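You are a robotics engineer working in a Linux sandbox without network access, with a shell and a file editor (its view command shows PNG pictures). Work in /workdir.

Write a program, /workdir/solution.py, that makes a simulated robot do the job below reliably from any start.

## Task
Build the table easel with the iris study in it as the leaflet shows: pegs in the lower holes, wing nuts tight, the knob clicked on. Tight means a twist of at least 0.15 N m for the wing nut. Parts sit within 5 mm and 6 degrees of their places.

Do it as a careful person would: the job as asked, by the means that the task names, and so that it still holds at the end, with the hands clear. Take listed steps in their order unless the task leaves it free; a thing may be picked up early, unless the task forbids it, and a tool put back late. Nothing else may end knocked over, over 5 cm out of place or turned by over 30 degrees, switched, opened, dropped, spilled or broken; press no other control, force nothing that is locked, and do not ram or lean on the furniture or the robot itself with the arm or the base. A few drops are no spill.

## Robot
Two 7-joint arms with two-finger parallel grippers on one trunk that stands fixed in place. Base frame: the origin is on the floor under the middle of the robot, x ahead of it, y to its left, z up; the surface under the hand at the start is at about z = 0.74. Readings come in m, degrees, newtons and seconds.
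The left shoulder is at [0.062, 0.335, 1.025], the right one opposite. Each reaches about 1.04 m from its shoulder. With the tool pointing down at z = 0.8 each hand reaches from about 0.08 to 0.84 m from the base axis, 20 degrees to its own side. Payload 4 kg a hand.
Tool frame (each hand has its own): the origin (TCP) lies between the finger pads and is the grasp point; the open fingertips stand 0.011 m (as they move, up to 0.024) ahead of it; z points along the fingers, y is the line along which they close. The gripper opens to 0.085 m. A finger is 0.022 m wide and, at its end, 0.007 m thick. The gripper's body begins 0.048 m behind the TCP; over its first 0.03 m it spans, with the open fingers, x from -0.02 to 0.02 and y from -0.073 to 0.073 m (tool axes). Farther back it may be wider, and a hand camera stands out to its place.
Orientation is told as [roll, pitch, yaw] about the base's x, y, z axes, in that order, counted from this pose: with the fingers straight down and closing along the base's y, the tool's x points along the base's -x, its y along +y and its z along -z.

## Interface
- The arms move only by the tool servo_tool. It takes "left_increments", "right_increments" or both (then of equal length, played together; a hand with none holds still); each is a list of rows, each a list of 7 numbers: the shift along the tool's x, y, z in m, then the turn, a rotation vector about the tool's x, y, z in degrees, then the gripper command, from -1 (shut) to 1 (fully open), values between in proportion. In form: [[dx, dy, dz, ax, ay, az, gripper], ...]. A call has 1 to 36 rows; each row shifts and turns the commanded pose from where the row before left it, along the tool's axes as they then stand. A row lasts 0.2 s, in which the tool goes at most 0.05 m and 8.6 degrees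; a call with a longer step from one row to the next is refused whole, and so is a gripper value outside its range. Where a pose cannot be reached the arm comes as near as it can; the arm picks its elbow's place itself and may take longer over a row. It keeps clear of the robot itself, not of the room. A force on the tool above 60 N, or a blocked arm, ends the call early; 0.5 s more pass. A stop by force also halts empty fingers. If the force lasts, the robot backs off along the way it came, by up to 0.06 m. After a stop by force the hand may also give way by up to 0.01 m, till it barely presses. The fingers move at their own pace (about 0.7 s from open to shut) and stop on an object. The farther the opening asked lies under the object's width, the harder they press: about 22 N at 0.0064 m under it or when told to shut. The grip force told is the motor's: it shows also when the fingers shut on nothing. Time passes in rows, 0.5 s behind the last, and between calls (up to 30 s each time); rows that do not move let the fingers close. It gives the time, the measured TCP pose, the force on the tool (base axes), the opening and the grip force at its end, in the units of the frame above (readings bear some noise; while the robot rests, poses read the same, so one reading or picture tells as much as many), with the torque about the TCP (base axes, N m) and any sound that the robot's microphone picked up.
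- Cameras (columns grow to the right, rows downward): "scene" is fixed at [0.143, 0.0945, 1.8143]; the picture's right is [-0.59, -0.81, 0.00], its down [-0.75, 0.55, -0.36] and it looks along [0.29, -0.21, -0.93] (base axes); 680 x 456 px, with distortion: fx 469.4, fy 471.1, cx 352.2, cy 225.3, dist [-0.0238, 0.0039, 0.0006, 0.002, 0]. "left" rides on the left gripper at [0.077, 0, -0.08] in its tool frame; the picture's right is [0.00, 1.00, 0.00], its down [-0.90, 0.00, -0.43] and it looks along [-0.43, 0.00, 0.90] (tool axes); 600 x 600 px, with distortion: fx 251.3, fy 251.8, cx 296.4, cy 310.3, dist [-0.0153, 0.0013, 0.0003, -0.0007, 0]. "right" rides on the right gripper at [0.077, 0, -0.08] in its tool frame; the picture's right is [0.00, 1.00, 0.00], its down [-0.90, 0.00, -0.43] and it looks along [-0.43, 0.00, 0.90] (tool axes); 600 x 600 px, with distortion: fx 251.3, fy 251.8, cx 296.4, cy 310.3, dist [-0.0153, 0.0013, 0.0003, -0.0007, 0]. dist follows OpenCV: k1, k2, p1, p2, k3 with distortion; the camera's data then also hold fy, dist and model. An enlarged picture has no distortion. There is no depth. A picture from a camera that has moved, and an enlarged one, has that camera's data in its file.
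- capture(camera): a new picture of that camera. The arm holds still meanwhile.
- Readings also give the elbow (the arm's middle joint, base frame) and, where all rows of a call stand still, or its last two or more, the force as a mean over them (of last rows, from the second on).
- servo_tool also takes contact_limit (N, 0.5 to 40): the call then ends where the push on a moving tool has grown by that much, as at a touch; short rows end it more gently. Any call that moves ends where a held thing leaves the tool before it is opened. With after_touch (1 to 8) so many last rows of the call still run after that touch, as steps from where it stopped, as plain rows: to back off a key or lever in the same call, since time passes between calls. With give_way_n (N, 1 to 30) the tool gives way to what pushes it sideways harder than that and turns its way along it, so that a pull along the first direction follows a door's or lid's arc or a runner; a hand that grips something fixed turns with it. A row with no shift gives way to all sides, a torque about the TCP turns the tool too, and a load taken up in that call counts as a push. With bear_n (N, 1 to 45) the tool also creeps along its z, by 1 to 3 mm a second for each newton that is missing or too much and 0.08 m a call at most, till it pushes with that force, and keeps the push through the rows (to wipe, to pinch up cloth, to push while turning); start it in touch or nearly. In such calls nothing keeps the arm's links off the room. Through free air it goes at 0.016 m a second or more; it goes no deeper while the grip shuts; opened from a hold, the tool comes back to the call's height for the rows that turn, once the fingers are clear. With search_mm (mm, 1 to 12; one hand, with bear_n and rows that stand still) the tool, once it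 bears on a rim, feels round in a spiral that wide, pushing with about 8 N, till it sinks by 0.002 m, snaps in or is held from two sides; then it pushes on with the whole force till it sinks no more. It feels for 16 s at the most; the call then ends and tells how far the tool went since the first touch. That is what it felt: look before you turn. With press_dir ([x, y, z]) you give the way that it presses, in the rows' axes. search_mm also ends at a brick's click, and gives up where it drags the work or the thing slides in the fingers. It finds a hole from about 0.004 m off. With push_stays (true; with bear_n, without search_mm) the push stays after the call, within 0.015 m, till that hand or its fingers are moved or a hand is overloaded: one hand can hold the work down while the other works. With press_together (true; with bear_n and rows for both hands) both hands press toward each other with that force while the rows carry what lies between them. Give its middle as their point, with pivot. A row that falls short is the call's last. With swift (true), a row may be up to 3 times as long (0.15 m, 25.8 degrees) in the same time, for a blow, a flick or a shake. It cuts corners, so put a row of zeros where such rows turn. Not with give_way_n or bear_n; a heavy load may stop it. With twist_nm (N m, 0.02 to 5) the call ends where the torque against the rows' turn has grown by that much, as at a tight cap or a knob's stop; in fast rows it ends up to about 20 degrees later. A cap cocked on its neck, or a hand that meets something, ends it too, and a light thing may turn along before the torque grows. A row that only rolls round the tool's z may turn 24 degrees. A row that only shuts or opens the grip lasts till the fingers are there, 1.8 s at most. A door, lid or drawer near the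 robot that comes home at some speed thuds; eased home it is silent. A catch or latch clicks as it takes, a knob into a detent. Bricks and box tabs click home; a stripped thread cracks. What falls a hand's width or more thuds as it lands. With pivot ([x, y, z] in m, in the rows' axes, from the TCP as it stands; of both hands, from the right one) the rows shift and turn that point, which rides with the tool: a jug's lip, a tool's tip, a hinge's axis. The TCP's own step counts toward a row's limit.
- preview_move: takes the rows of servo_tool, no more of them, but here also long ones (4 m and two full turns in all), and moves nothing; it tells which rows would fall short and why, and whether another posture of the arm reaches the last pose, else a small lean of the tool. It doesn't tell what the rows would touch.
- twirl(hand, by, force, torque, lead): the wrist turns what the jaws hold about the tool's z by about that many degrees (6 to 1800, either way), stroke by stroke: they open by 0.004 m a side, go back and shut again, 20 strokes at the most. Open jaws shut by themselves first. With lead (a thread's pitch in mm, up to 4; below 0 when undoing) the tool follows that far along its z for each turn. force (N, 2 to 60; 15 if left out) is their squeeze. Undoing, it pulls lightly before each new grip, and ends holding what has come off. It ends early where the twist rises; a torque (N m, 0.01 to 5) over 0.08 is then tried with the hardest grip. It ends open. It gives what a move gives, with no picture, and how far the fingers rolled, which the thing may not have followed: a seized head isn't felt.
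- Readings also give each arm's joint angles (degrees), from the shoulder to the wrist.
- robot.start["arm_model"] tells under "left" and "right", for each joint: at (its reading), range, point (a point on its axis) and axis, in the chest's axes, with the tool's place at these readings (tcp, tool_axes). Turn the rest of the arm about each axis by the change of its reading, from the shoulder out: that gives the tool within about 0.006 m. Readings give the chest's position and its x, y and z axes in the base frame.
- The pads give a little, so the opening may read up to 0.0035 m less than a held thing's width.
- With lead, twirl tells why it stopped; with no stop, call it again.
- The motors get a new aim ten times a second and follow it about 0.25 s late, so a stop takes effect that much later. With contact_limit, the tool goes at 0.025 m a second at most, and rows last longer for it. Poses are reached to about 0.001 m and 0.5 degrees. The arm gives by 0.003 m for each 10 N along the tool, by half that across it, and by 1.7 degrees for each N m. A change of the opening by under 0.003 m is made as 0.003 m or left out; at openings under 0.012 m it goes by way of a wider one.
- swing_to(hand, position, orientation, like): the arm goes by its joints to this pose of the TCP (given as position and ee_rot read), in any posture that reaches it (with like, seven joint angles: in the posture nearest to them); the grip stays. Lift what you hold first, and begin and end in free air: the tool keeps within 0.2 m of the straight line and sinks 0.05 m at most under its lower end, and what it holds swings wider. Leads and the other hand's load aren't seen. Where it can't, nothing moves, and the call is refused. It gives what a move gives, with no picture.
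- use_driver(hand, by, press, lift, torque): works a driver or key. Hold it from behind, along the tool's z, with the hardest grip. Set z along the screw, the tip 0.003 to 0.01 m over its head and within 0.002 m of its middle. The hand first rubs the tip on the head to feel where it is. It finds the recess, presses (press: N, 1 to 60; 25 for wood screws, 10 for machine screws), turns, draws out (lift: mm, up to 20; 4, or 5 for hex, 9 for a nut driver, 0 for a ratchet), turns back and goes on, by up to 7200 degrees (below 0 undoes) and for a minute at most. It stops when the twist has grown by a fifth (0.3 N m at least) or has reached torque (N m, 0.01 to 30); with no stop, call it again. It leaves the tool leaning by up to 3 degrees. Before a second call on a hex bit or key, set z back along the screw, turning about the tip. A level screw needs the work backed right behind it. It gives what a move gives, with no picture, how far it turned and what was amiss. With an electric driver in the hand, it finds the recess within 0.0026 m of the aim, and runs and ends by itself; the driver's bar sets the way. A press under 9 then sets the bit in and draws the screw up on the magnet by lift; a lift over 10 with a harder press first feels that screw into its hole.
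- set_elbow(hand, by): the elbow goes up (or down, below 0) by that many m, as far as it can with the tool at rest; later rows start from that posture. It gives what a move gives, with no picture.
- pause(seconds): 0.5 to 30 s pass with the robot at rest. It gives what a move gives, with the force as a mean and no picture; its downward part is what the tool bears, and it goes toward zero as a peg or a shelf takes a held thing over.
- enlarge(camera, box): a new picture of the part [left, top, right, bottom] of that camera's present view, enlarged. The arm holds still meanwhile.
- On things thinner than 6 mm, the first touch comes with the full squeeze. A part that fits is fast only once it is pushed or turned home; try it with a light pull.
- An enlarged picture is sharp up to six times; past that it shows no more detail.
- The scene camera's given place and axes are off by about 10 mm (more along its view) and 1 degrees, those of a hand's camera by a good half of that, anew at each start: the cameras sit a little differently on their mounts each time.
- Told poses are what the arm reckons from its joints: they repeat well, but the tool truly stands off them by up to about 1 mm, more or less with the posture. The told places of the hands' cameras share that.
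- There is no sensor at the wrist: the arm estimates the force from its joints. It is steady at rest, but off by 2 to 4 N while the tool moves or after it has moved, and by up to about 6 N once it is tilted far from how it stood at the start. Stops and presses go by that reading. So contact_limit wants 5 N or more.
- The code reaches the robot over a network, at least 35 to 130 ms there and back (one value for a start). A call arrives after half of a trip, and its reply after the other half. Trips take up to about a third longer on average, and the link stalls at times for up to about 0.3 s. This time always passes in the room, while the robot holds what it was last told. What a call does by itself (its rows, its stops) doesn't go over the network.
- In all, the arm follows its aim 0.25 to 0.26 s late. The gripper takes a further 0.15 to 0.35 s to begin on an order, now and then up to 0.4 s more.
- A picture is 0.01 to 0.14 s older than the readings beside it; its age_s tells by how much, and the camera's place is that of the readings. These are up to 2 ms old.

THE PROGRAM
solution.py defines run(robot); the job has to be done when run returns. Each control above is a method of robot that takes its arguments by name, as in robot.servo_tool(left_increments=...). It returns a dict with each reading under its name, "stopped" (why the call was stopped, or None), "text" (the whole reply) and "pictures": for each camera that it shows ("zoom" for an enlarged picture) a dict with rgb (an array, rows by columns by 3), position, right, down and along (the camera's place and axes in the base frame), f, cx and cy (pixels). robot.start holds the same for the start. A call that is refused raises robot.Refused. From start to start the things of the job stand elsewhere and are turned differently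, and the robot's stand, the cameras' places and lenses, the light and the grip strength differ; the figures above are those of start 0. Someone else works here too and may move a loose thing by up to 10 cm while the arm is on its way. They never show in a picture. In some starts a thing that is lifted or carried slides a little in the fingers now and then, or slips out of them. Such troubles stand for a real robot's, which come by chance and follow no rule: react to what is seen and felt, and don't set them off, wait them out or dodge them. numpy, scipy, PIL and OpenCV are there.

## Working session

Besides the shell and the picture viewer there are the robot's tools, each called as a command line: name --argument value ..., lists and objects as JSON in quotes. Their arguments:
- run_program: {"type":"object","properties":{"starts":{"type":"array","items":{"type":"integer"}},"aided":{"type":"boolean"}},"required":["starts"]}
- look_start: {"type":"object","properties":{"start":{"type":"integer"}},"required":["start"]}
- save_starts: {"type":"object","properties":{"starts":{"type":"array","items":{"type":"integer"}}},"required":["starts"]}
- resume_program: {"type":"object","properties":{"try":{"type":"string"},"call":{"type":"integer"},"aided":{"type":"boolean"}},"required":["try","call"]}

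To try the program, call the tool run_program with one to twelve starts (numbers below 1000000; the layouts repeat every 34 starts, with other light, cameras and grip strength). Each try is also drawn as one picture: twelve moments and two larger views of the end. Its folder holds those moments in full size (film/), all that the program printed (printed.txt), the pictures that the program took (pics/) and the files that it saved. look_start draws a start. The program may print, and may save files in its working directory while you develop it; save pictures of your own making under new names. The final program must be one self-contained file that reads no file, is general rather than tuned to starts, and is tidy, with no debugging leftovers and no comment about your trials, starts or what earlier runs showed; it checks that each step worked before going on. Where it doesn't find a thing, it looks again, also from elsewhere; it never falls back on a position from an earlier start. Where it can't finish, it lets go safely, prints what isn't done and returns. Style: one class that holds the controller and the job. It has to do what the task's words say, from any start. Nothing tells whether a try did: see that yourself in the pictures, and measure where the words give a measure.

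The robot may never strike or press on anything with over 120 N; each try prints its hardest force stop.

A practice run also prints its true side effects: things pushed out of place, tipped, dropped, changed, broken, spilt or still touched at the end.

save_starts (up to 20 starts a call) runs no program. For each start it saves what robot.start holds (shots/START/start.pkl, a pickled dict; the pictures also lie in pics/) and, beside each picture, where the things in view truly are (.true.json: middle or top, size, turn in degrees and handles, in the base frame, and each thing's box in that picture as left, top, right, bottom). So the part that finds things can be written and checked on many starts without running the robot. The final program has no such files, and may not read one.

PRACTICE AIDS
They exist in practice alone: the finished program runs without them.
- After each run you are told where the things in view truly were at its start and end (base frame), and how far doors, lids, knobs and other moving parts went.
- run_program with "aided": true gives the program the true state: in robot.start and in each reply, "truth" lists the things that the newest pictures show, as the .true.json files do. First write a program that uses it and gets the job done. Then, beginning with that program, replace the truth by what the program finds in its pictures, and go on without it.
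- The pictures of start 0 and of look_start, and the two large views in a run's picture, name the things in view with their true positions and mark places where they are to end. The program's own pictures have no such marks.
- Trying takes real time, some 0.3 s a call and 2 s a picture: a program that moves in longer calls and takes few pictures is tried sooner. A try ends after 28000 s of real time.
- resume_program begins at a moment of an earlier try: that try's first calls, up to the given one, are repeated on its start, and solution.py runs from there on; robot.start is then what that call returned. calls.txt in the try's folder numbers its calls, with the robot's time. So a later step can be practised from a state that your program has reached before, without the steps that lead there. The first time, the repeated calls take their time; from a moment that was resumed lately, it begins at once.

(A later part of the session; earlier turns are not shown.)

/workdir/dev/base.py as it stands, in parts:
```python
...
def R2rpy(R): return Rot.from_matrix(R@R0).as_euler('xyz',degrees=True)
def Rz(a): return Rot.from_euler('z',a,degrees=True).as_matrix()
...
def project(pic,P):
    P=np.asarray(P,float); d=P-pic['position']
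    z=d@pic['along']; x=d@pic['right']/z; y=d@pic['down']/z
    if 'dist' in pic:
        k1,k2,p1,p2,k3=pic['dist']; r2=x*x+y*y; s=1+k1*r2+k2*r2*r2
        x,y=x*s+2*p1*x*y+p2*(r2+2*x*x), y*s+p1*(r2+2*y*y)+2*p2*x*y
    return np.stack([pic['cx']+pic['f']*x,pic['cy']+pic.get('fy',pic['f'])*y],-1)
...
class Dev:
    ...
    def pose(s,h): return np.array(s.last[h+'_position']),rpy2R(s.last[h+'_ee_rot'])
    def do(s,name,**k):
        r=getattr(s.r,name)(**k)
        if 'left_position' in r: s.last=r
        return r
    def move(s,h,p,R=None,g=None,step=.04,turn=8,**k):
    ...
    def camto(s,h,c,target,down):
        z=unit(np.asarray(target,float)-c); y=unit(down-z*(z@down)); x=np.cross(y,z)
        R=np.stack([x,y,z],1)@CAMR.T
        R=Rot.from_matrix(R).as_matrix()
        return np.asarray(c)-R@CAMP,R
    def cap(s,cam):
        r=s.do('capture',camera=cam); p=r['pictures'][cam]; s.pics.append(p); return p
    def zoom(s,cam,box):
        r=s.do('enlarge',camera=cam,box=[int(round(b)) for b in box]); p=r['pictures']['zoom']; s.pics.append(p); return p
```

View /workdir/pics/top0.png

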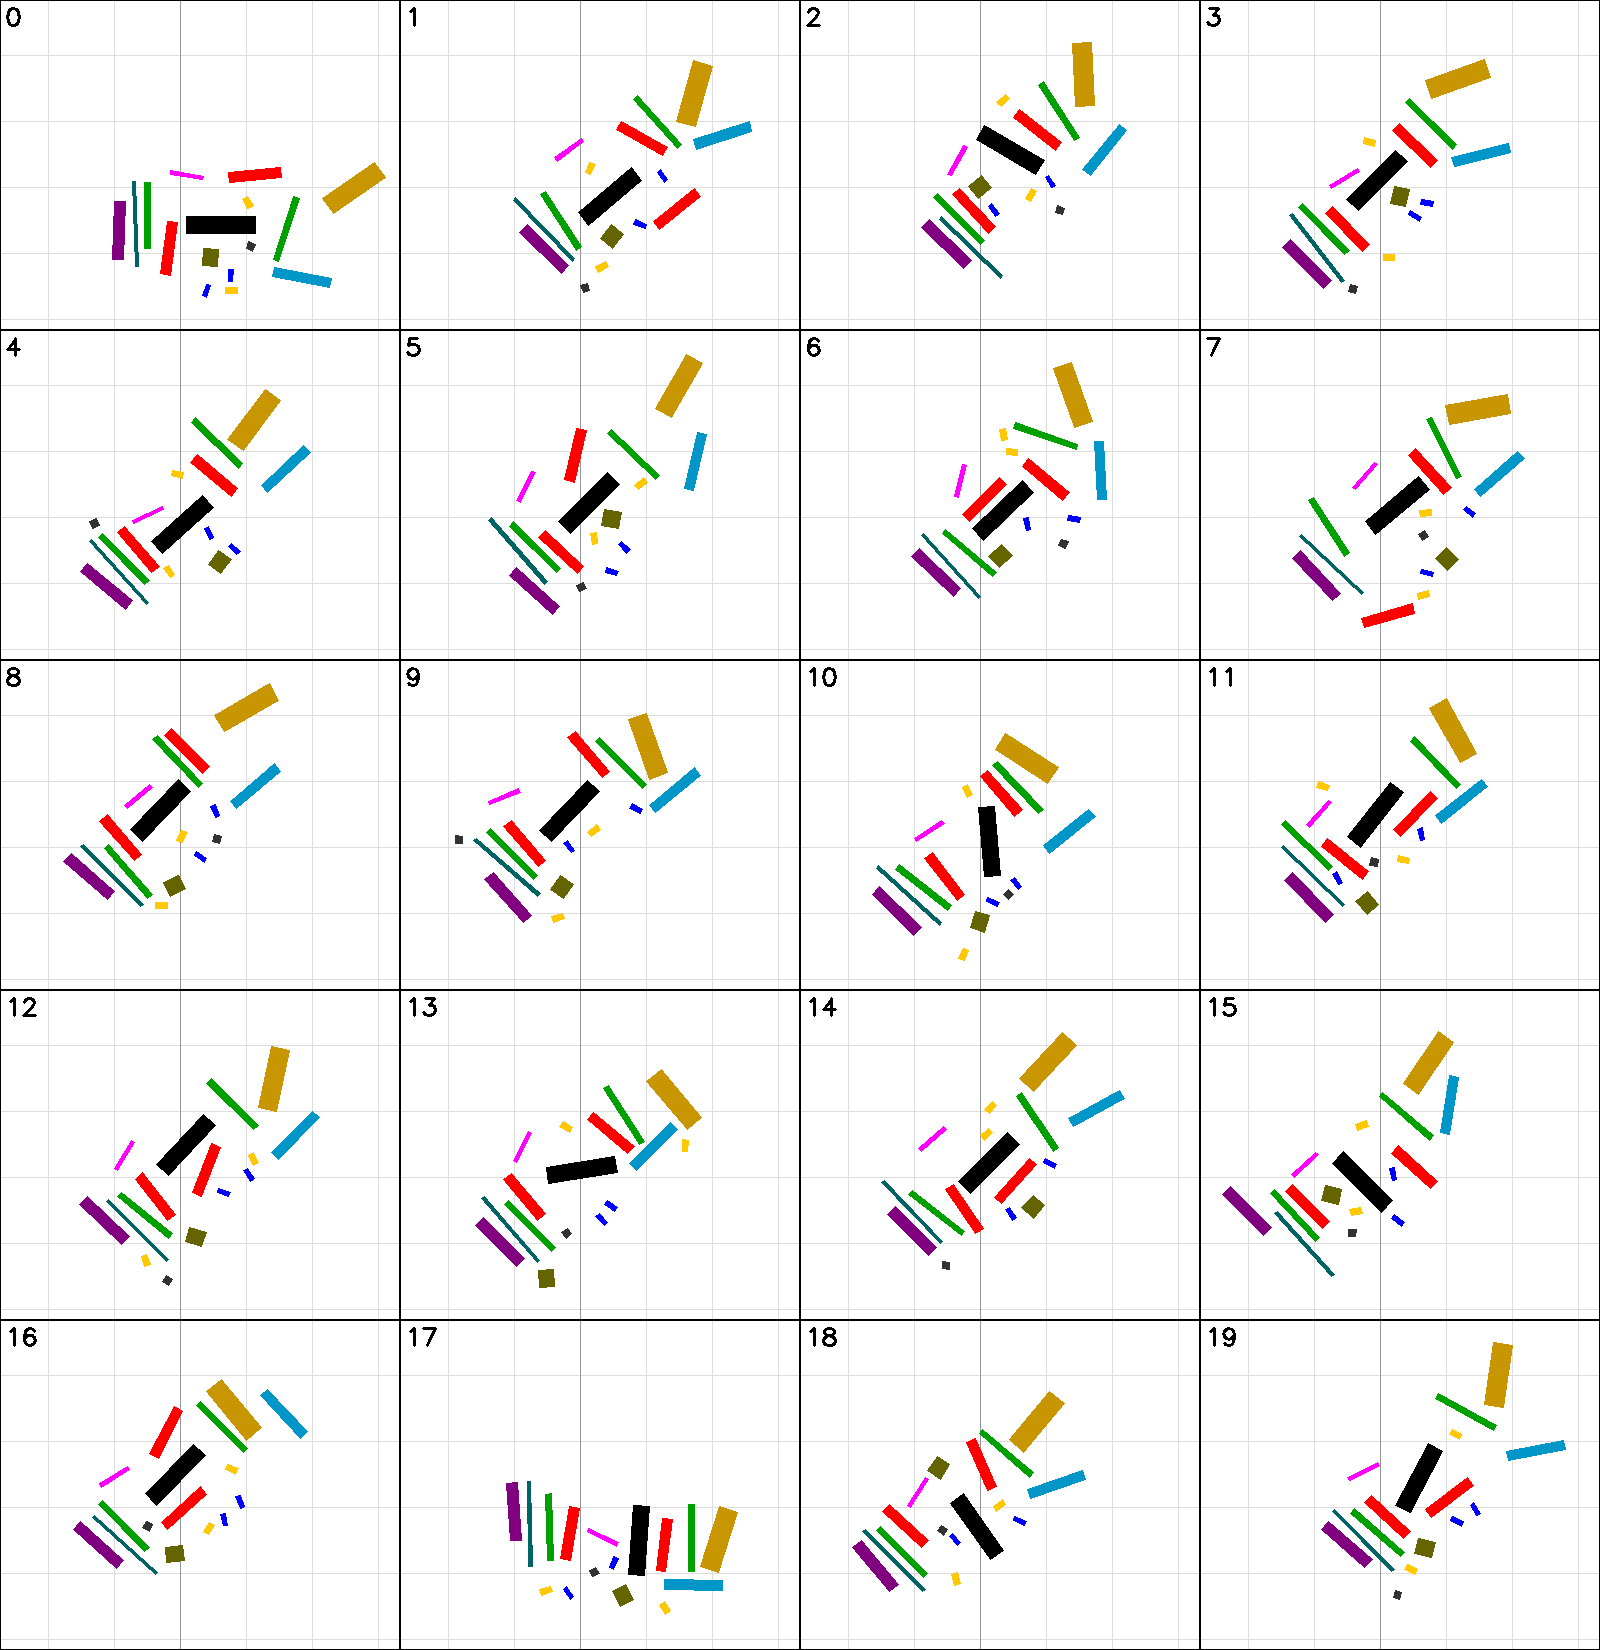

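View /workdir/pics/top1.png

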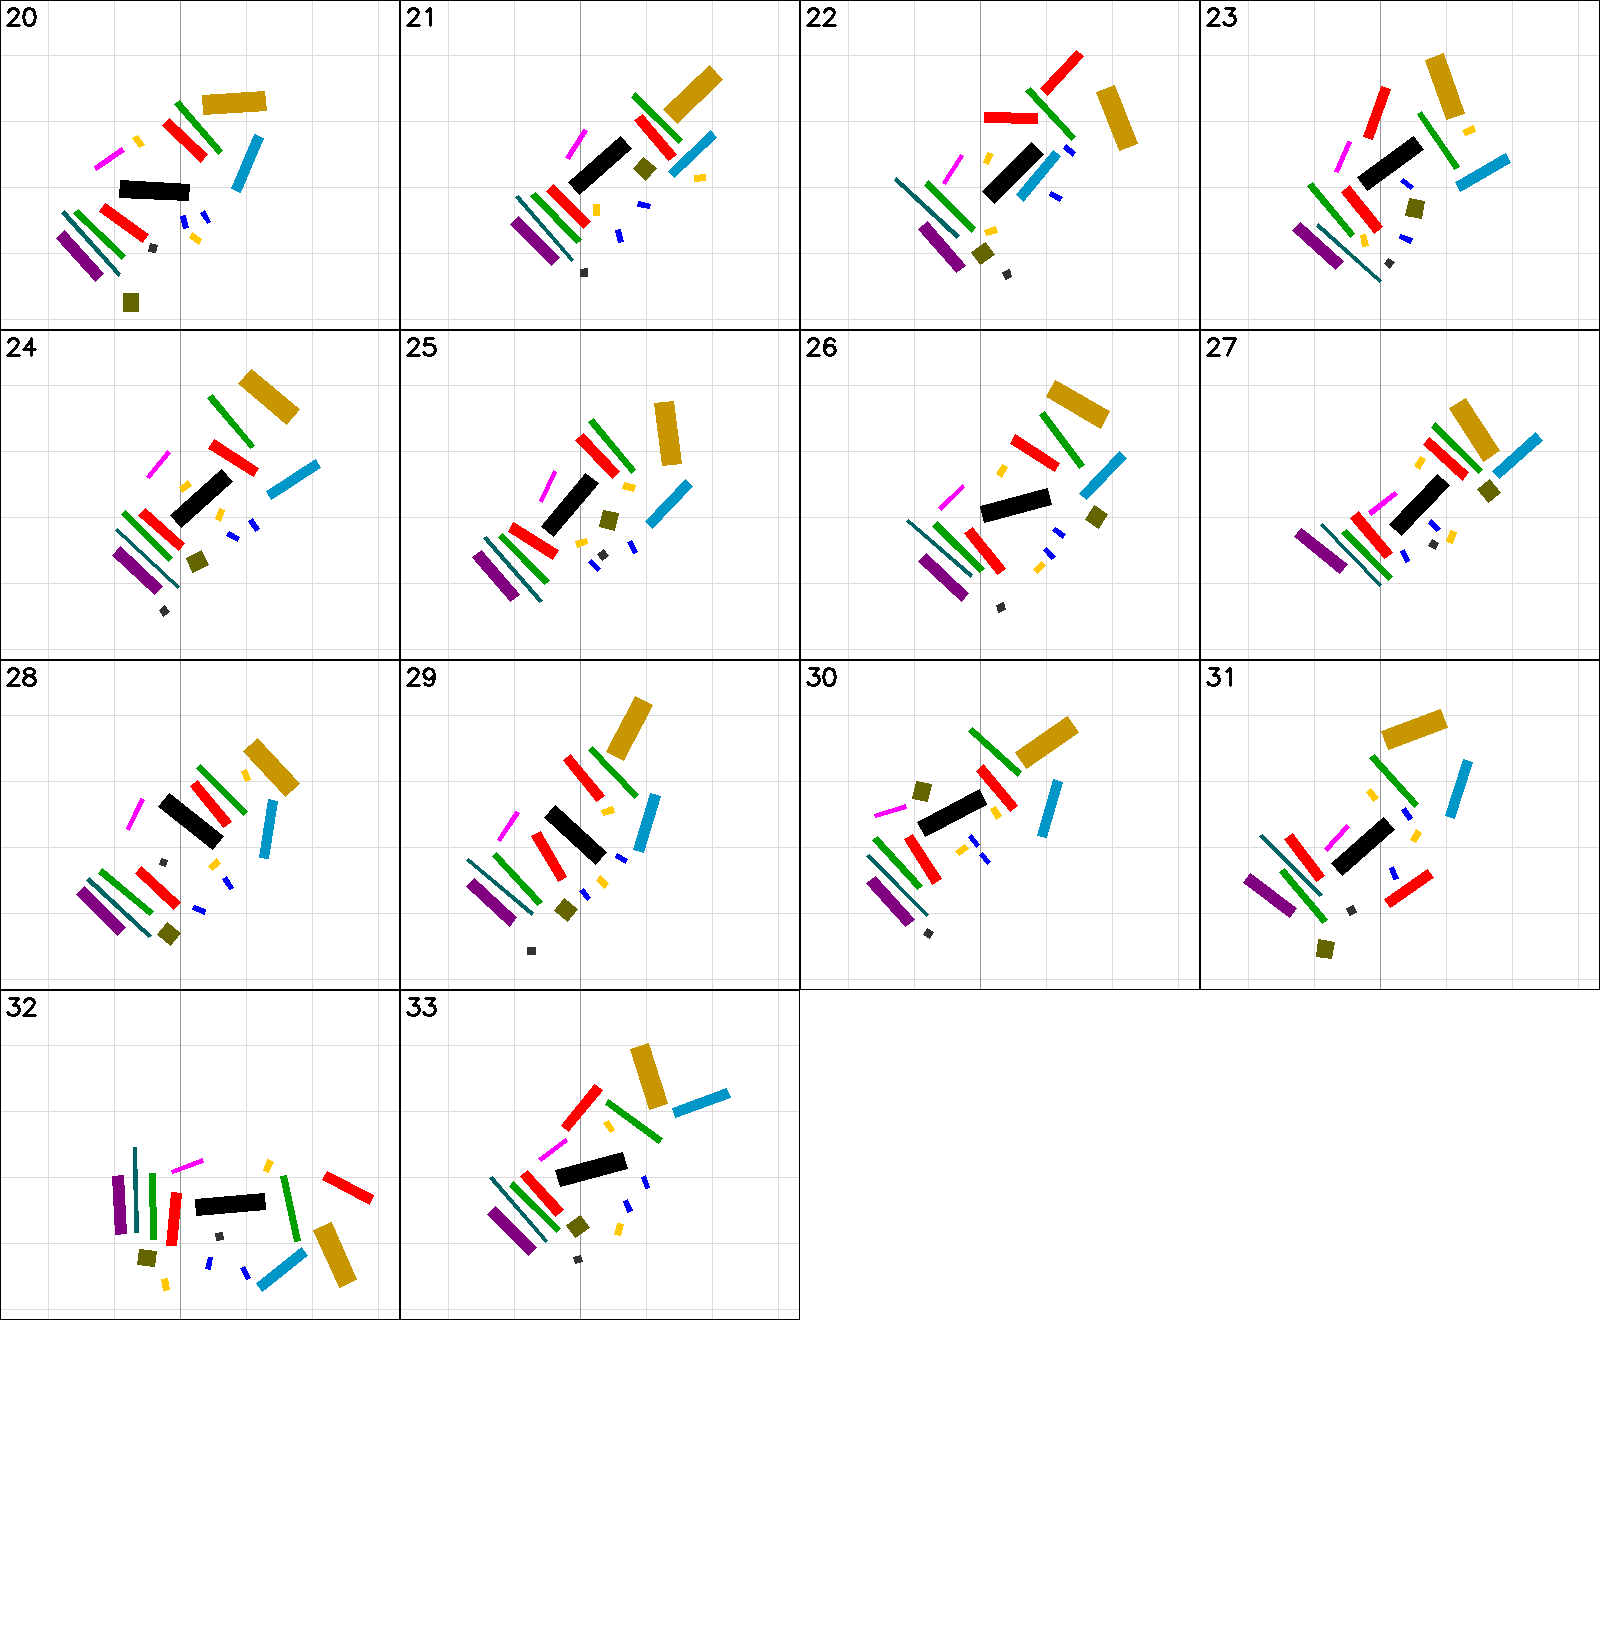

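```bash
cd /workdir; cat dev/base.py > solution.py; cat >> solution.py <<'E'
def run(robot):
    d=Dev(robot)
    T=robot.start['truth']
    out=[]
    def shot(h,k,tilt,az,dist,tag,half=None):
        c=np.array(k['centre'])
        v=Rz(az)@np.array([np.sin(np.radians(tilt)),0,-np.cos(np.radians(tilt))])
        cam=c-v*dist
        # aim so that the part is 12 deg above the picture's middle
        v2=Rz(az)@np.array([np.sin(np.radians(tilt+12)),0,-np.cos(np.radians(tilt+12))])
        p,R=d.camto(h,cam,cam+v2,Rz(az)@np.array([1.,0,1.]))
        p0,_=d.pose(h)
        if np.linalg.norm(p0[:2]-p[:2])>.05:
            if p0[2]<.95: d.move(h,[p0[0],p0[1],.95])
            d.move(h,[p[0],p[1],.95],R)
        r=d.move(h,p,R)
        pic=d.cap(h)
        uv=project(pic,c)
        w=half or max(50,251*max(k['size'])/dist*.62)
        z=d.zoom(h,[max(0,uv[0]-w),max(0,uv[1]-w),min(599,uv[0]+w),min(599,uv[1]+w)])
        out.append((tag,k,pic,z,d.pose(h)))
        cv2.imwrite(f'z_{tag}.png',z['rgb'][:,:,::-1])
    d.move('left',[.35,.5,1.05])
    i=0
    for k in T:
        i+=1
        if k['centre'][1]>0.02: continue
        if 'iris' in k['name']: continue
        nm=k['name'].split()[-1]+str(i)
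        big=max(k['size'])>.1
        shot('right',k,0,0,.22 if big else .15,nm+'a')
        shot('right',k,40,0,.26 if big else .22,nm+'b')
    d.move('right',[.4,-.4,1.05])
    i=0
    for k in T:
        i+=1
        nm=k['name'].split()[-1]+str(i)
        if 'iris' in k['name']:
            shot('left',k,0,0,.25,nm+'a')
            shot('left',k,55,0,.3,nm+'b')
            shot('left',k,50,-70,.3,nm+'c')
            continue
        if k['centre'][1]<=0.02: continue
        shot('left',k,0,0,.24,nm+'a')
        shot('left',k,40,-60,.28,nm+'b')
    pickle.dump(out,open('parts.pkl','wb'))
E
```

```text
(no output)
```

run_program --starts '[0]' --aided true

```text
start 0: the program ran to its end; ended at 177 s after 162 calls; force stops 0; side effects: none; picture: runs/007_start0/film.png
truly, at the start (base frame, m): weighted easel sole middle [0.485, -0.125, 0.754], turned -90.0 degrees; easel foot middle [0.414, 0.034, 0.766], turned 82.0 degrees; easel upright middle [0.514, 0.099, 0.749], turned -90.0 degrees; ledge peg middle [0.286, -0.081, 0.747], turned -109.0 degrees; easel foot middle [0.636, -0.227, 0.766], turned -174.0 degrees; easel upright middle [0.473, -0.322, 0.749], turned -108.0 degrees; ledge peg middle [0.331, -0.154, 0.747], turned -92.0 degrees; picture ledge middle [0.597, -0.527, 0.748], turned -55.0 degrees; top rail middle [0.325, -0.37, 0.746], turned 79.0 degrees; easel mast middle [0.487, 0.135, 0.752], turned -178.0 degrees; iris study middle [0.635, -0.021, 0.819], turned -99.0 degrees; picture clamp middle [0.386, -0.092, 0.749], turned -3.0 degrees; brush trough middle [0.468, 0.185, 0.748], turned 178.0 degrees; wing nut middle [0.553, -0.205, 0.746], turned -150.0 degrees; wing nut middle [0.286, -0.156, 0.746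], turned -89.0 degrees; mast knob middle [0.42, -0.214, 0.748], turned -109.0 degrees
truly, at the end (base frame, m): weighted easel sole middle [0.485, -0.125, 0.754], turned -90.0 degrees; easel foot middle [0.414, 0.034, 0.766], turned 82.0 degrees; easel upright middle [0.514, 0.099, 0.749], turned -90.0 degrees; ledge peg middle [0.286, -0.081, 0.747], turned -109.0 degrees; easel foot middle [0.636, -0.227, 0.766], turned -174.0 degrees; easel upright middle [0.473, -0.322, 0.749], turned -108.0 degrees; ledge peg middle [0.331, -0.154, 0.747], turned -92.0 degrees; picture ledge middle [0.597, -0.527, 0.748], turned -55.0 degrees; top rail middle [0.325, -0.37, 0.746], turned 79.0 degrees; easel mast middle [0.487, 0.135, 0.752], turned -178.0 degrees; iris study middle [0.635, -0.021, 0.819], turned -99.0 degrees; picture clamp middle [0.386, -0.092, 0.749], turned -3.0 degrees; brush trough middle [0.468, 0.185, 0.748], turned 178.0 degrees; wing nut middle [0.553, -0.205, 0.746], turned -150.0 degrees; wing nut middle [0.286, -0.156, 0.746], turned -89.0 degrees; mast knob middle [0.42, -0.214, 0.748], turned -109.0 degrees
0.1, 0.1, 0.2]
left_force: [0.0, 0.1, -1.2]
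left_wrist_torque: [-0.09, -0.06, -0.06]
left_opening: 0.0852
left_gripper_force: 0.0
left_joint angles: [-92.2, 29.5, -92.6, 99.4, 29.6, 83.1, 175.2]
left_elbow: [0.0401, 0.5311, 1.3939]
right_position: [0.275, -0.3704, 0.9502]
right_ee_rot: [-0.2, -22.1, 0.1]
right_force: [0.2, 0.3, -0.1]
short right 0.018513010976301147 time: 112.4
left_position: [0.3508, 0.499, 1.0497]
left_ee_rot: [-0.2, 0.1, 0.2]
left_force: [0.4, -1.3, 0.3]
left_wrist_torque: [0.15, 0.15, -0.01]
left_opening: 0.0852
left_gripper_force: 0.0
left_joint angles: [-92.2, 29.6, -92.6, 99.4, 29.6, 83.1, 175.1]
left_elbow: [0.04, 0.5308, 1.394]
right_position: [0.2498, -0.1551, 0.8957]
right_ee_rot: [-0.1, -26.2, -0.1]
right_force: [0.3, -0.2, -2.2]

short left 0.05746079369542903 time: 157.6
left_position: [0.6495, 0.0186, 0.9493]
left_ee_rot: [-3.2, 7.0, -10.2]
left_force: [0.0, -0.9, -0.3]
left_wrist_torque: [0.18, 0.12, -0.06]
left_opening: 0.0852
left_gripper_force: 0.0
left_joint angles: [25.2, 72.1, -59.1, 1.8, 53.1, 112.6, 161.2]
left_elbow: [0.424, 0.168, 1.1591]
left hand out of reach, approached as far as the arm can: row 8 (row 8: joint 4 at its end (1 is at the
short left 0.06222764292530814 time: 158.5
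left_position: [0.6495, 0.0186, 0.9493]
left_ee_rot: [-3.2, 7.0, -10.2]
left_force: [0.0, -1.2, -0.8]
left_wrist_torque: [0.23, 0.14, -0.06]
left_opening: 0.0852
left_gripper_force: 0.0
left_joint angles: [25.2, 72.1, -59.1, 1.9, 53.1, 112.6, 161.3]
left_elbow: [0.424, 0.168, 1.1591]
left hand out of reach, approached as far as the arm can: row 1 (row 1: joint 4 at its end (1 is at the
short left 0.005731868051969426 time: 167.2
left_position: [0.5907, 0.0873, 0.9503]
left_ee_rot: [0.1, -37.0, -67.2]
left_force: [-1.6, 0.3, -0.6]
left_wrist_torque: [0.0, -0.22, 0.05]
left_opening: 0.0852
left_gripper_force: 0.0
left_joint angles: [-24.5, 88.8, -119.4, 95.5, 88.9, 82.2, 175.3]
left_elbow: [0.436, 0.518, 1.0389]
left hand out of reach, approached as far as the arm can: row 9 (row 9: joint 7 at its end (1 is at t
short left 0.039870838323752204 time: 168.2
left_position: [0.5897, 0.0872, 0.9539]
left_ee_rot: [-0.1, -36.8, -67.2]
left_force: [-0.6, -0.2, 0.2]
left_wrist_torque: [0.12, -0.08, 0.03]
left_opening: 0.0852
left_gripper_force: 0.0
left_joint angles: [-20.8, 93.2, -127.2, 95.0, 93.6, 90.6, 175.3]
left_elbow: [0.4469, 0.4941, 1.006]
left hand out of reach, approached as far as the arm can: row 1 (row 1: joint 7 at its end (1 is a
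```

```bash
cd /workdir; D=$(ls -d runs/*start0 | tail -1); ls $D; cat > dev/mont.py <<'E'
import sys,cv2,numpy as np,os
out=sys.argv[1]; cols=int(sys.argv[2]); S=int(sys.argv[3]); ims=[]
for f in sys.argv[4:]:
    im=cv2.imread(f); k=S/max(im.shape[:2]); im=cv2.resize(im,None,fx=k,fy=k,interpolation=cv2.INTER_AREA if k<1 else cv2.INTER_CUBIC)
    ims.append(im); cv2.putText(im,os.path.basename(f)[:-4],(4,16),0,.5,(0,255,255),1)
H=max(i.shape[0] for i in ims); W=max(i.shape[1] for i in ims)
ims=[cv2.copyMakeBorder(i,0,H-i.shape[0],0,W-i.shape[1],0) for i in ims]
while len(ims)%cols: ims.append(ims[0]*0)
cv2.imwrite(out,np.vstack([np.hstack(ims[i:i+cols]) for i in range(0,len(ims),cols)]))
E
python3 dev/mont.py pics/m1.png 2 600 $D/z_sole* $D/z_foot5*
```

```text
calls.txt
film
film.png
parts.pkl
pics
printed.txt
solution.py
z_clamp12a.png
z_clamp12b.png
z_foot2a.png
z_foot2b.png
z_foot5a.png
z_foot5b.png
z_knob16a.png
z_knob16b.png
z_ledge8a.png
z_ledge8b.png
z_mast10a.png
z_mast10b.png
z_nut14a.png
z_nut14b.png
z_nut15a.png
z_nut15b.png
z_peg4a.png
z_peg4b.png
z_peg7a.png
z_peg7b.png
z_rail9a.png
z_rail9b.png
z_sole1a.png
z_sole1b.png
z_study11a.png
z_study11b.png
z_study11c.png
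z_trough13a.png
z_trough13b.png
z_upright3a.png
z_upright3b.png
z_upright6a.png
z_upright6b.png
```

View /workdir/pics/m1.png

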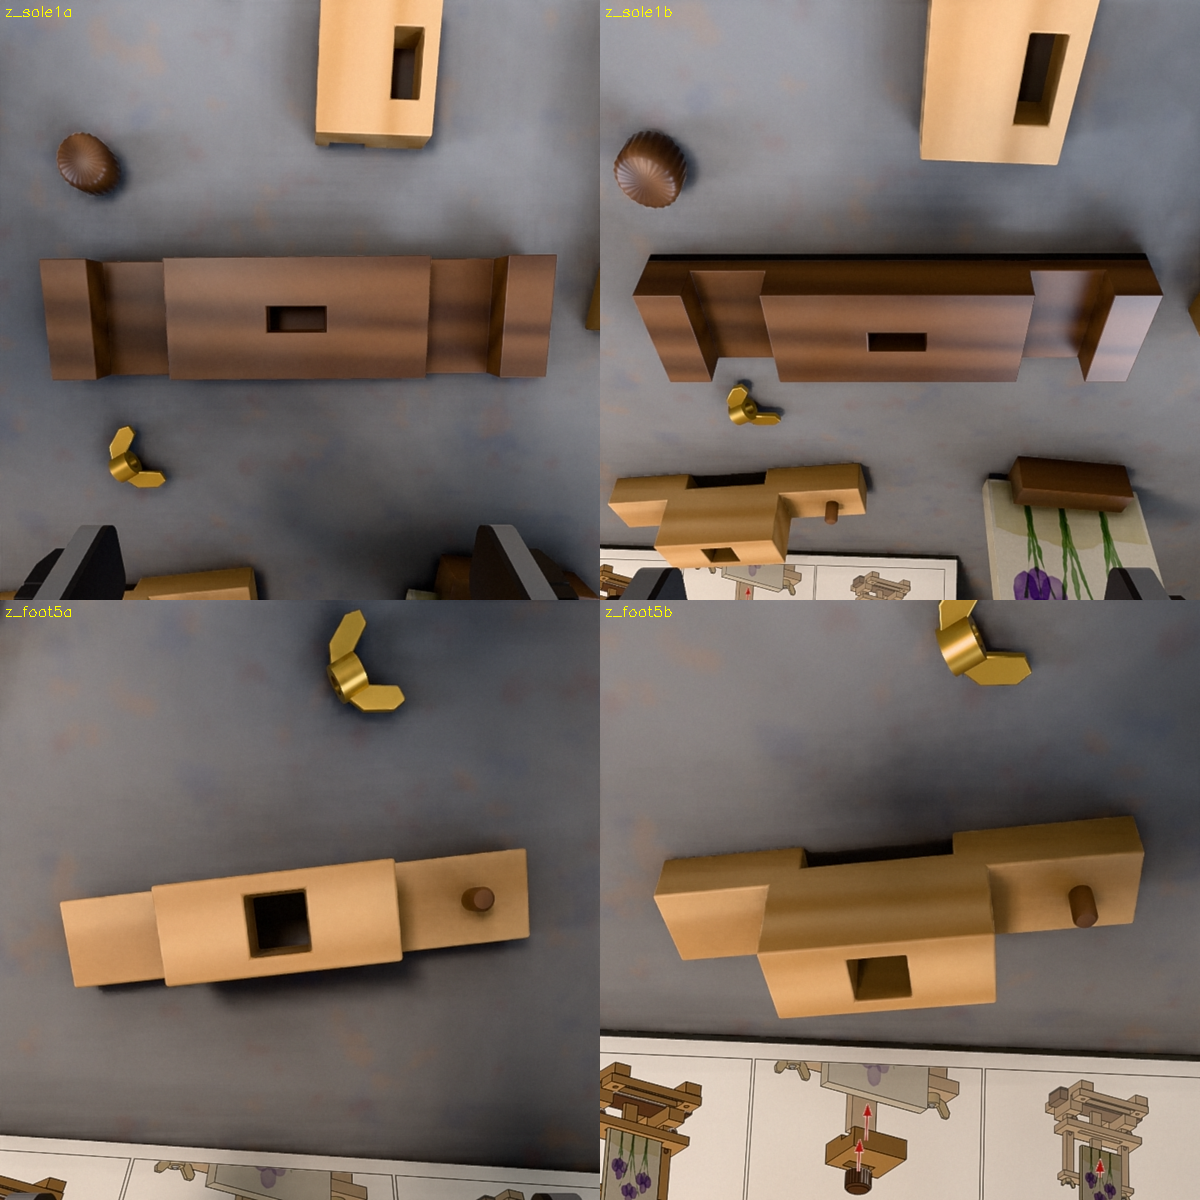

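```bash
cd /workdir; D=runs/007_start0; python3 dev/mont.py pics/m2.png 4 400 $D/z_nut* $D/z_peg* $D/z_knob* $D/z_clamp*; python3 dev/mont.py pics/m3.png 3 520 $D/z_ledge* $D/z_rail9a* $D/z_mast* $D/z_trough13a*  $D/z_upright3*  $D/z_study11b*
```

```text
(no output)
```

View /workdir/pics/m2.png

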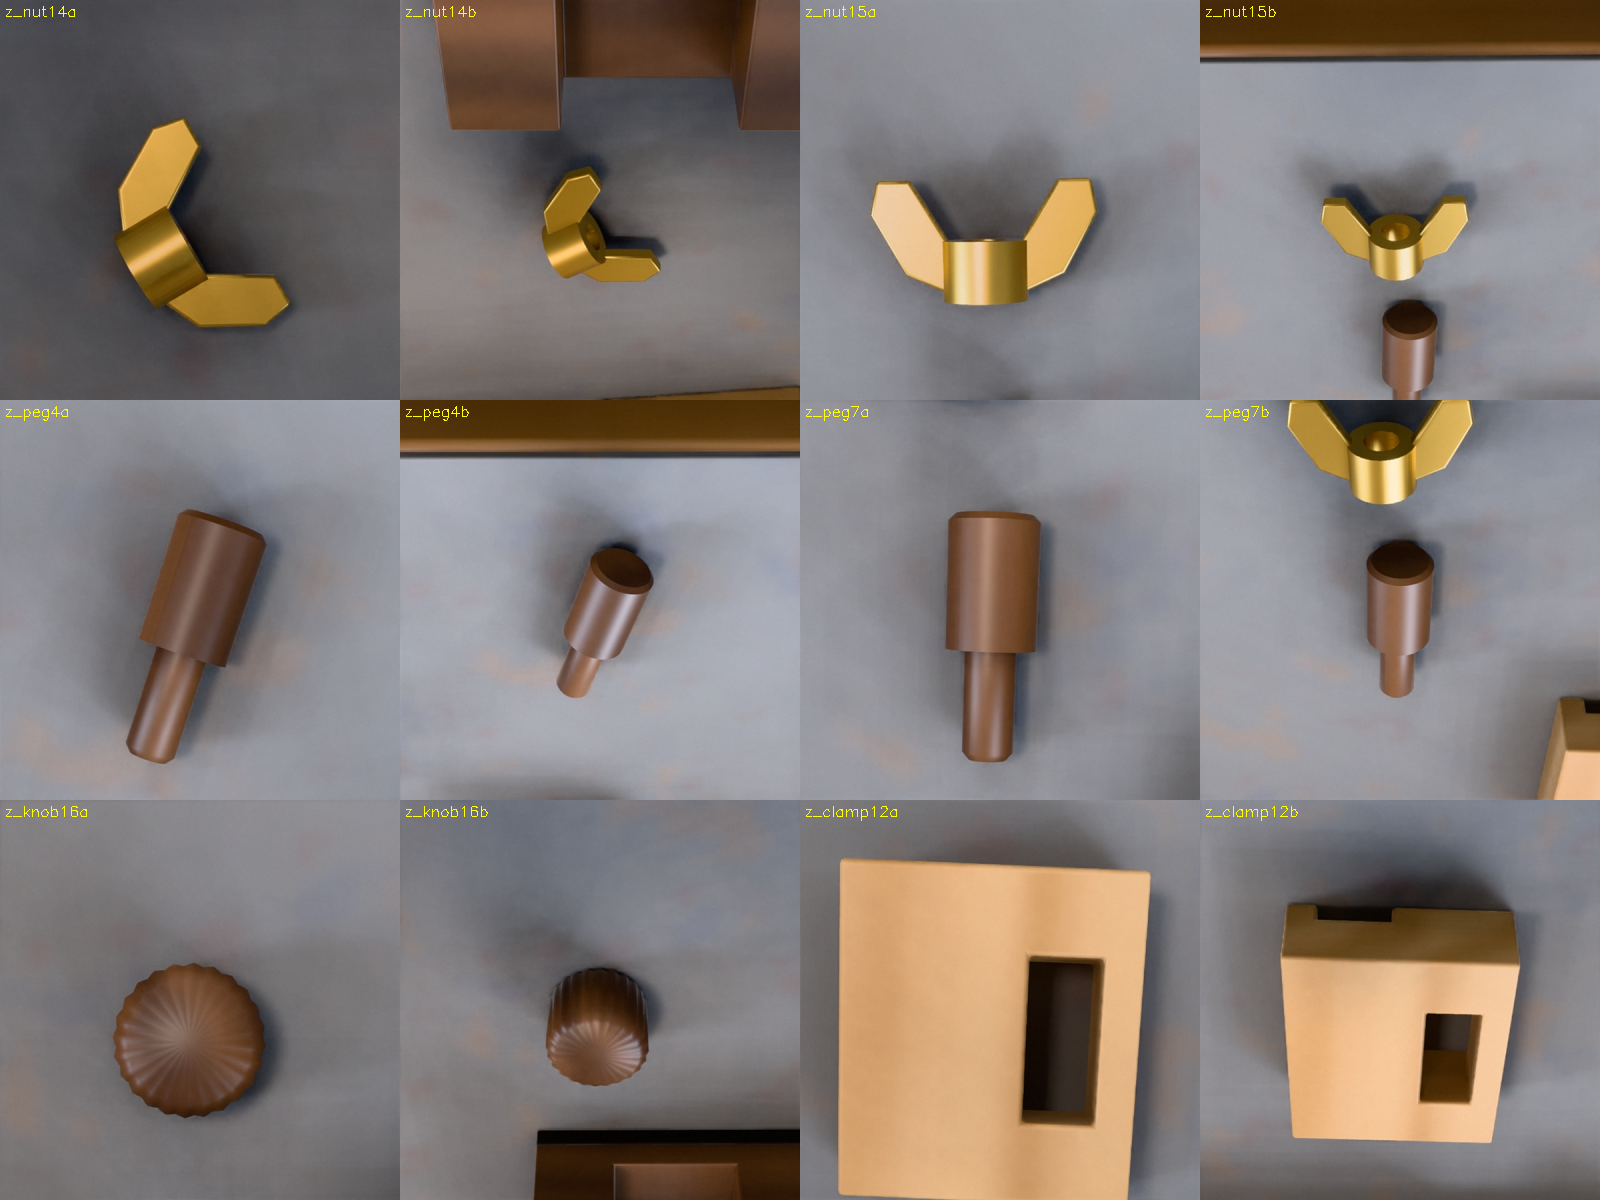

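View /workdir/pics/m3.png

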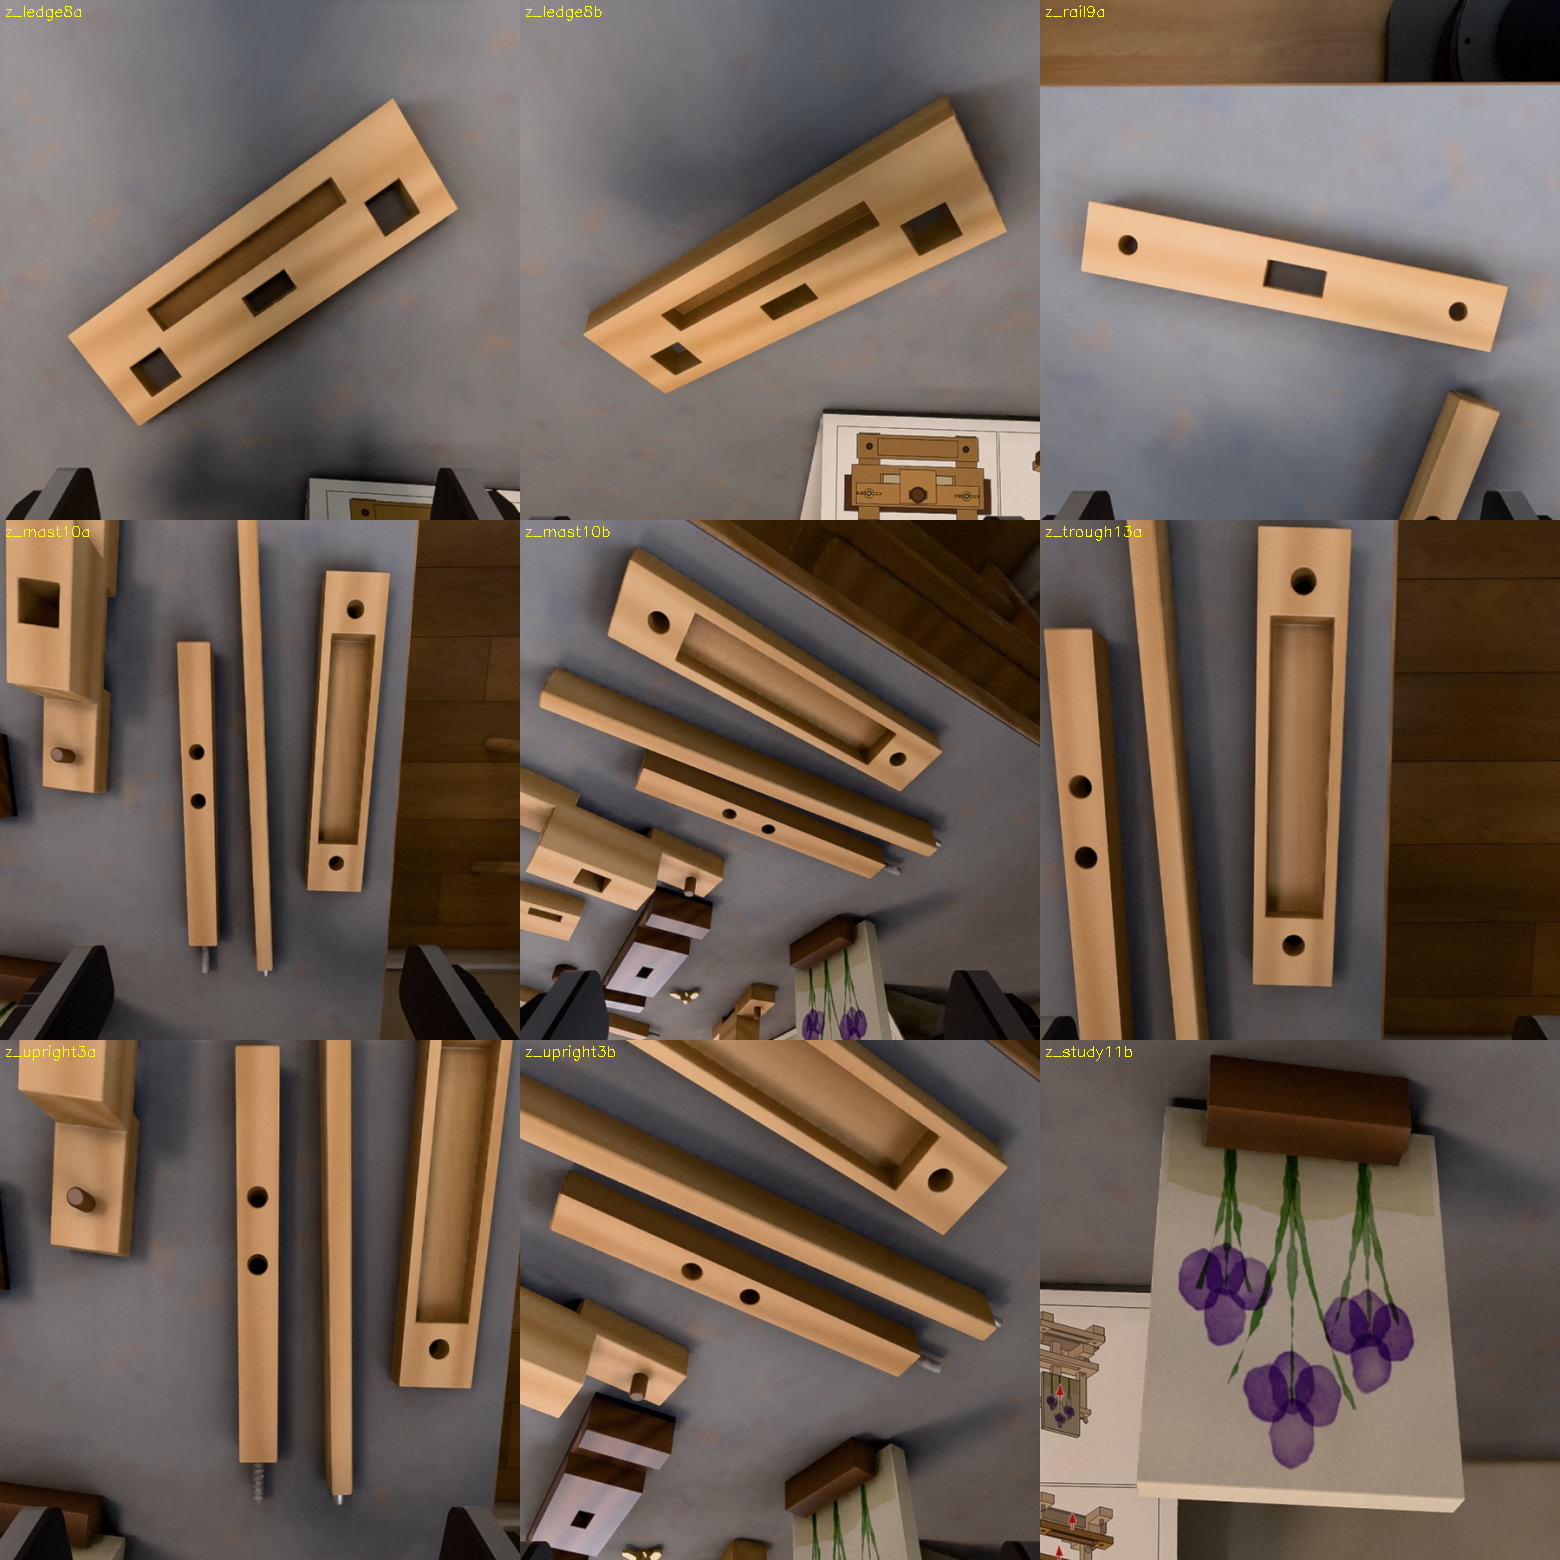

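```bash
cd /workdir; cat dev/base.py > solution.py; cat >> solution.py <<'E'
def run(robot):
    d=Dev(robot)
    t0=time.time()
    def st(tag,h='right'):
        r=d.last; print(tag,r['time'],r[h+'_position'],r[h+'_ee_rot'],r[h+'_joint angles'],r[h+'_force'],r[h+'_opening'],r['stopped'])
    def rows(rs,**k): return d.do('servo_tool',right_increments=rs,**k)
    st('start')
    for i in range(3):
        rows([[0,0,0,0,0,0,1]]); st('zero')
    for i in range(6):
        rows([[0.0002,0,0,0,0,0,1]]); st('x.2')
    for i in range(4):
        rows([[0,0,0,0.1,0,0,1]]); st('r.1')
    rows([[0,0,0.04,0,0,0,1]]*3); st('z120')
    for i in range(3):
        rows([[0,0,0,0,0,0,1]]); st('zero')
    d.do('pause',seconds=2); st('pause')
    r=robot.preview_move(right_increments=[[-.5,0,0,0,0,0,1]]); print(r)
    r=robot.preview_move(right_increments=[[0,0,0,0,0,180,1]]); print(r)
    r=robot.preview_move(right_increments=[[0,0,0,0,0,20,1]]); print(r)
    r=d.do('swing_to',hand='right',position=[.45,-.1,1.0],orientation=[0,0,90]); print(r['text']); st('swing')
    for i in range(2):
        rows([[0,0,0,0,0,0,1]]); st('zero')
    rows([[0,0,0.01,0,0,0,1]]*3); st('z30')
    rows([[0,0,-0.01,0,0,0,1]]*3); st('z-30')
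    print('real',time.time()-t0)
    # pictures of the right hand from the left camera
    out=[]
    r=d.do('swing_to',hand='right',position=[.45,-.15,1.0],orientation=[0,0,0]); st('swing')
    p,R=d.camto('left',np.array([.43,.17,1.08]),[.43,-.15,1.13],np.array([0,0,1.]))
    r=d.do('swing_to',hand='left',position=list(map(float,p)),orientation=list(map(float,R2rpy(R)))); st('swing','left')
    for yaw in (0,90,180):
        d.do('swing_to',hand='right',position=[.45,-.15,1.0],orientation=[0,0,yaw]); st('swing')
        for g in ((1,) if yaw!=90 else (1,0,-.55,-1)):
            rows([[0,0,0,0,0,0,g]]); st('g')
            pic=d.cap('left'); uv=project(pic,[.45,-.15,1.08]); w=95
            z=d.zoom('left',[uv[0]-w,uv[1]-w,uv[0]+w,uv[1]+w])
            own=d.cap('right')
            out.append((yaw,g,pic,z,own,d.pose('right'),d.last['right_opening']))
            cv2.imwrite(f'g_{yaw}_{g}.png',z['rgb'][::-1,::-1,::-1])
    pickle.dump(out,open('grip.pkl','wb'))
    print('real',time.time()-t0)
E
```

```text
(no output)
```

run_program --starts '[0]'

```text
start 0: the program ran to its end; ended at 69 s after 55 calls; force stops 0; side effects: none; picture: runs/008_start0/film.png
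truly, at the start (base frame, m): weighted easel sole middle [0.485, -0.125, 0.754], turned -90.0 degrees; easel foot middle [0.414, 0.034, 0.766], turned 82.0 degrees; easel upright middle [0.514, 0.099, 0.749], turned -90.0 degrees; ledge peg middle [0.286, -0.081, 0.747], turned -109.0 degrees; easel foot middle [0.636, -0.227, 0.766], turned -174.0 degrees; easel upright middle [0.473, -0.322, 0.749], turned -108.0 degrees; ledge peg middle [0.331, -0.154, 0.747], turned -92.0 degrees; picture ledge middle [0.597, -0.527, 0.748], turned -55.0 degrees; top rail middle [0.325, -0.37, 0.746], turned 79.0 degrees; easel mast middle [0.487, 0.135, 0.752], turned -178.0 degrees; iris study middle [0.635, -0.021, 0.819], turned -99.0 degrees; picture clamp middle [0.386, -0.092, 0.749], turned -3.0 degrees; brush trough middle [0.468, 0.185, 0.748], turned 178.0 degrees; wing nut middle [0.553, -0.205, 0.746], turned -150.0 degrees; wing nut middle [0.286, -0.156, 0.746], turned -89.0 degrees; mast knob middle [0.42, -0.214, 0.748], turned -109.0 degrees
truly, at the end (base frame, m): weighted easel sole middle [0.485, -0.125, 0.754], turned -90.0 degrees; easel foot middle [0.414, 0.034, 0.766], turned 82.0 degrees; easel upright middle [0.514, 0.099, 0.749], turned -90.0 degrees; ledge peg middle [0.286, -0.081, 0.747], turned -109.0 degrees; easel foot middle [0.636, -0.227, 0.766], turned -174.0 degrees; easel upright middle [0.473, -0.322, 0.749], turned -108.0 degrees; ledge peg middle [0.331, -0.154, 0.747], turned -92.0 degrees; picture ledge middle [0.597, -0.527, 0.748], turned -55.0 degrees; top rail middle [0.325, -0.37, 0.746], turned 79.0 degrees; easel mast middle [0.487, 0.135, 0.752], turned -178.0 degrees; iris study middle [0.635, -0.021, 0.819], turned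 -99.0 degrees; picture clamp middle [0.386, -0.092, 0.749], turned -3.0 degrees; brush trough middle [0.468, 0.185, 0.748], turned 178.0 degrees; wing nut middle [0.553, -0.205, 0.746], turned -150.0 degrees; wing nut middle [0.286, -0.156, 0.746], turned -89.0 degrees; mast knob middle [0.42, -0.214, 0.748], turned -109.0 degrees
1.4139]
right_position: [0.4502, -0.1004, 1.0002]
right_ee_rot: [-0.1, 0.2, 90.1]
right_force: [-1.1, 0.0, -0.4]
right_wrist_torque: [-0.01, 0.01, 0.16]
right_opening: 0.0852
right_gripper_force: 0.1
right_joint angles: [45.5, 22.3, 21.8, 88.4, -8.4, 70.9, -112.4]
right_elbow: [0.177, -0.2191, 1.413]
chest position: [0.0003, 0.0, 1.0248]
chest axes: [[1.0, 0.0, 0.0], [0.0, 1.0, 0.0], [0.0, 0.0, 1.0]]
swing 31.1 [0.4502, -0.1004, 1.0002] [-0.1, 0.2, 90.1] [45.5, 22.3, 21.8, 88.4, -8.4, 70.9, -112.4] [-1.1, 0.0, -0.4] 0.0852 None
zero 31.9 [0.4502, -0.1004, 1.0001] [-0.1, 0.2, 90.1] [45.5, 22.3, 21.8, 88.4, -8.4, 70.9, -112.4] [-1.0, -0.3, -0.5] 0.0852 None
zero 32.8 [0.4502, -0.1004, 1.0001] [-0.1, 0.2, 90.1] [45.5, 22.3, 21.8, 88.4, -8.4, 70.9, -112.4] [-0.9, -0.2, -0.6] 0.0852 None
z30 34.0 [0.4501, -0.1002, 0.9701] [-0.1, 0.2, 90.1] [45.2, 23.9, 21.4, 91.9, -9.1, 65.9, -111.7] [-1.7, 0.1, 0.6] 0.0852 None
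z-30 35.2 [0.4496, -0.1003, 1.0006] [-0.2, 0.2, 90.1] [45.5, 22.2, 21.7, 88.5, -8.3, 70.9, -112.5] [-0.9, -1.1, -1.1] 0.0852 None
real 30.615018367767334
swing 39.5 [0.45, -0.1501, 1.0005] [0.1, 0.1, -0.1] [73.4, 50.8, 100.0, 93.8, -50.0, 95.4, -154.2] [0.1, -2.5, 1.8] 0.0852 None
swing 49.9 [0.4305, 0.0714, 1.1308] [-0.3, -73.4, -89.8] [-10.5, 18.8, -5.7, 111.9, -72.6, 82.0, -50.0] [-0.5, -0.4, -2.9] 0.0852 None
swing 50.7 [0.45, -0.1502, 1.0004] [0.1, 0.1, -0.1] [73.4, 50.7, 99.9, 93.8, -50.0, 95.4, -154.2] [-0.9, -1.2, 0.5] 0.0852 None
g 51.5 [0.45, -0.1502, 1.0004] [0.1, 0.1, -0.1] [73.4, 50.7, 99.9, 93.8, -50.0, 95.4, -154.2] [-0.7, -1.1, 0.5] 0.0852 None
swing 55.6 [0.4502, -0.1507, 0.9997] [-0.1, -0.1, 90.0] [54.6, 21.7, 42.5, 93.5, -15.4, 70.7, -99.0] [-0.2, -1.2, -1.0] 0.0852 None
g 56.4 [0.4501, -0.1506, 1.0] [-0.1, -0.1, 89.9] [54.7, 21.6, 42.5, 93.5, -15.4, 70.7, -99.1] [0.0, -1.3, -1.1] 0.0852 None
g 58.3 [0.4501, -0.1506, 0.9999] [-0.1, -0.1, 89.9] [54.7, 21.6, 42.5, 93.5, -15.4, 70.7, -99.1] [-0.1, -1.1, -1.0] 0.0428 None
g 60.0 [0.4501, -0.1506, 0.9999] [-0.1, -0.1, 89.9] [54.7, 21.6, 42.5, 93.5, -15.4, 70.7, -99.1] [0.1, -1.0, -1.1] 0.0188 None
g 61.6 [0.4501, -0.1506, 0.9999] [-0.1, -0.1, 89.9] [54.7, 21.6, 42.5, 93.5, -15.4, 70.7, -99.1] [0.1, -1.1, -0.9] 0.0 None
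swing 66.4 [0.4501, -0.1508, 1.0002] [0.1, 0.0, 179.9] [11.6, 20.1, -18.0, 91.7, 6.6, 69.3, -31.0] [0.7, -1.1, -1.0] 0.0 None
g 68.2 [0.4506, -0.1502, 1.0002] [0.1, 0.0, 179.9] [11.7, 20.2, -18.0, 91.6, 6.6, 69.3, -31.1] [-0.7, -1.2, -1.6] 0.0852 None
real 79.91522550582886
```

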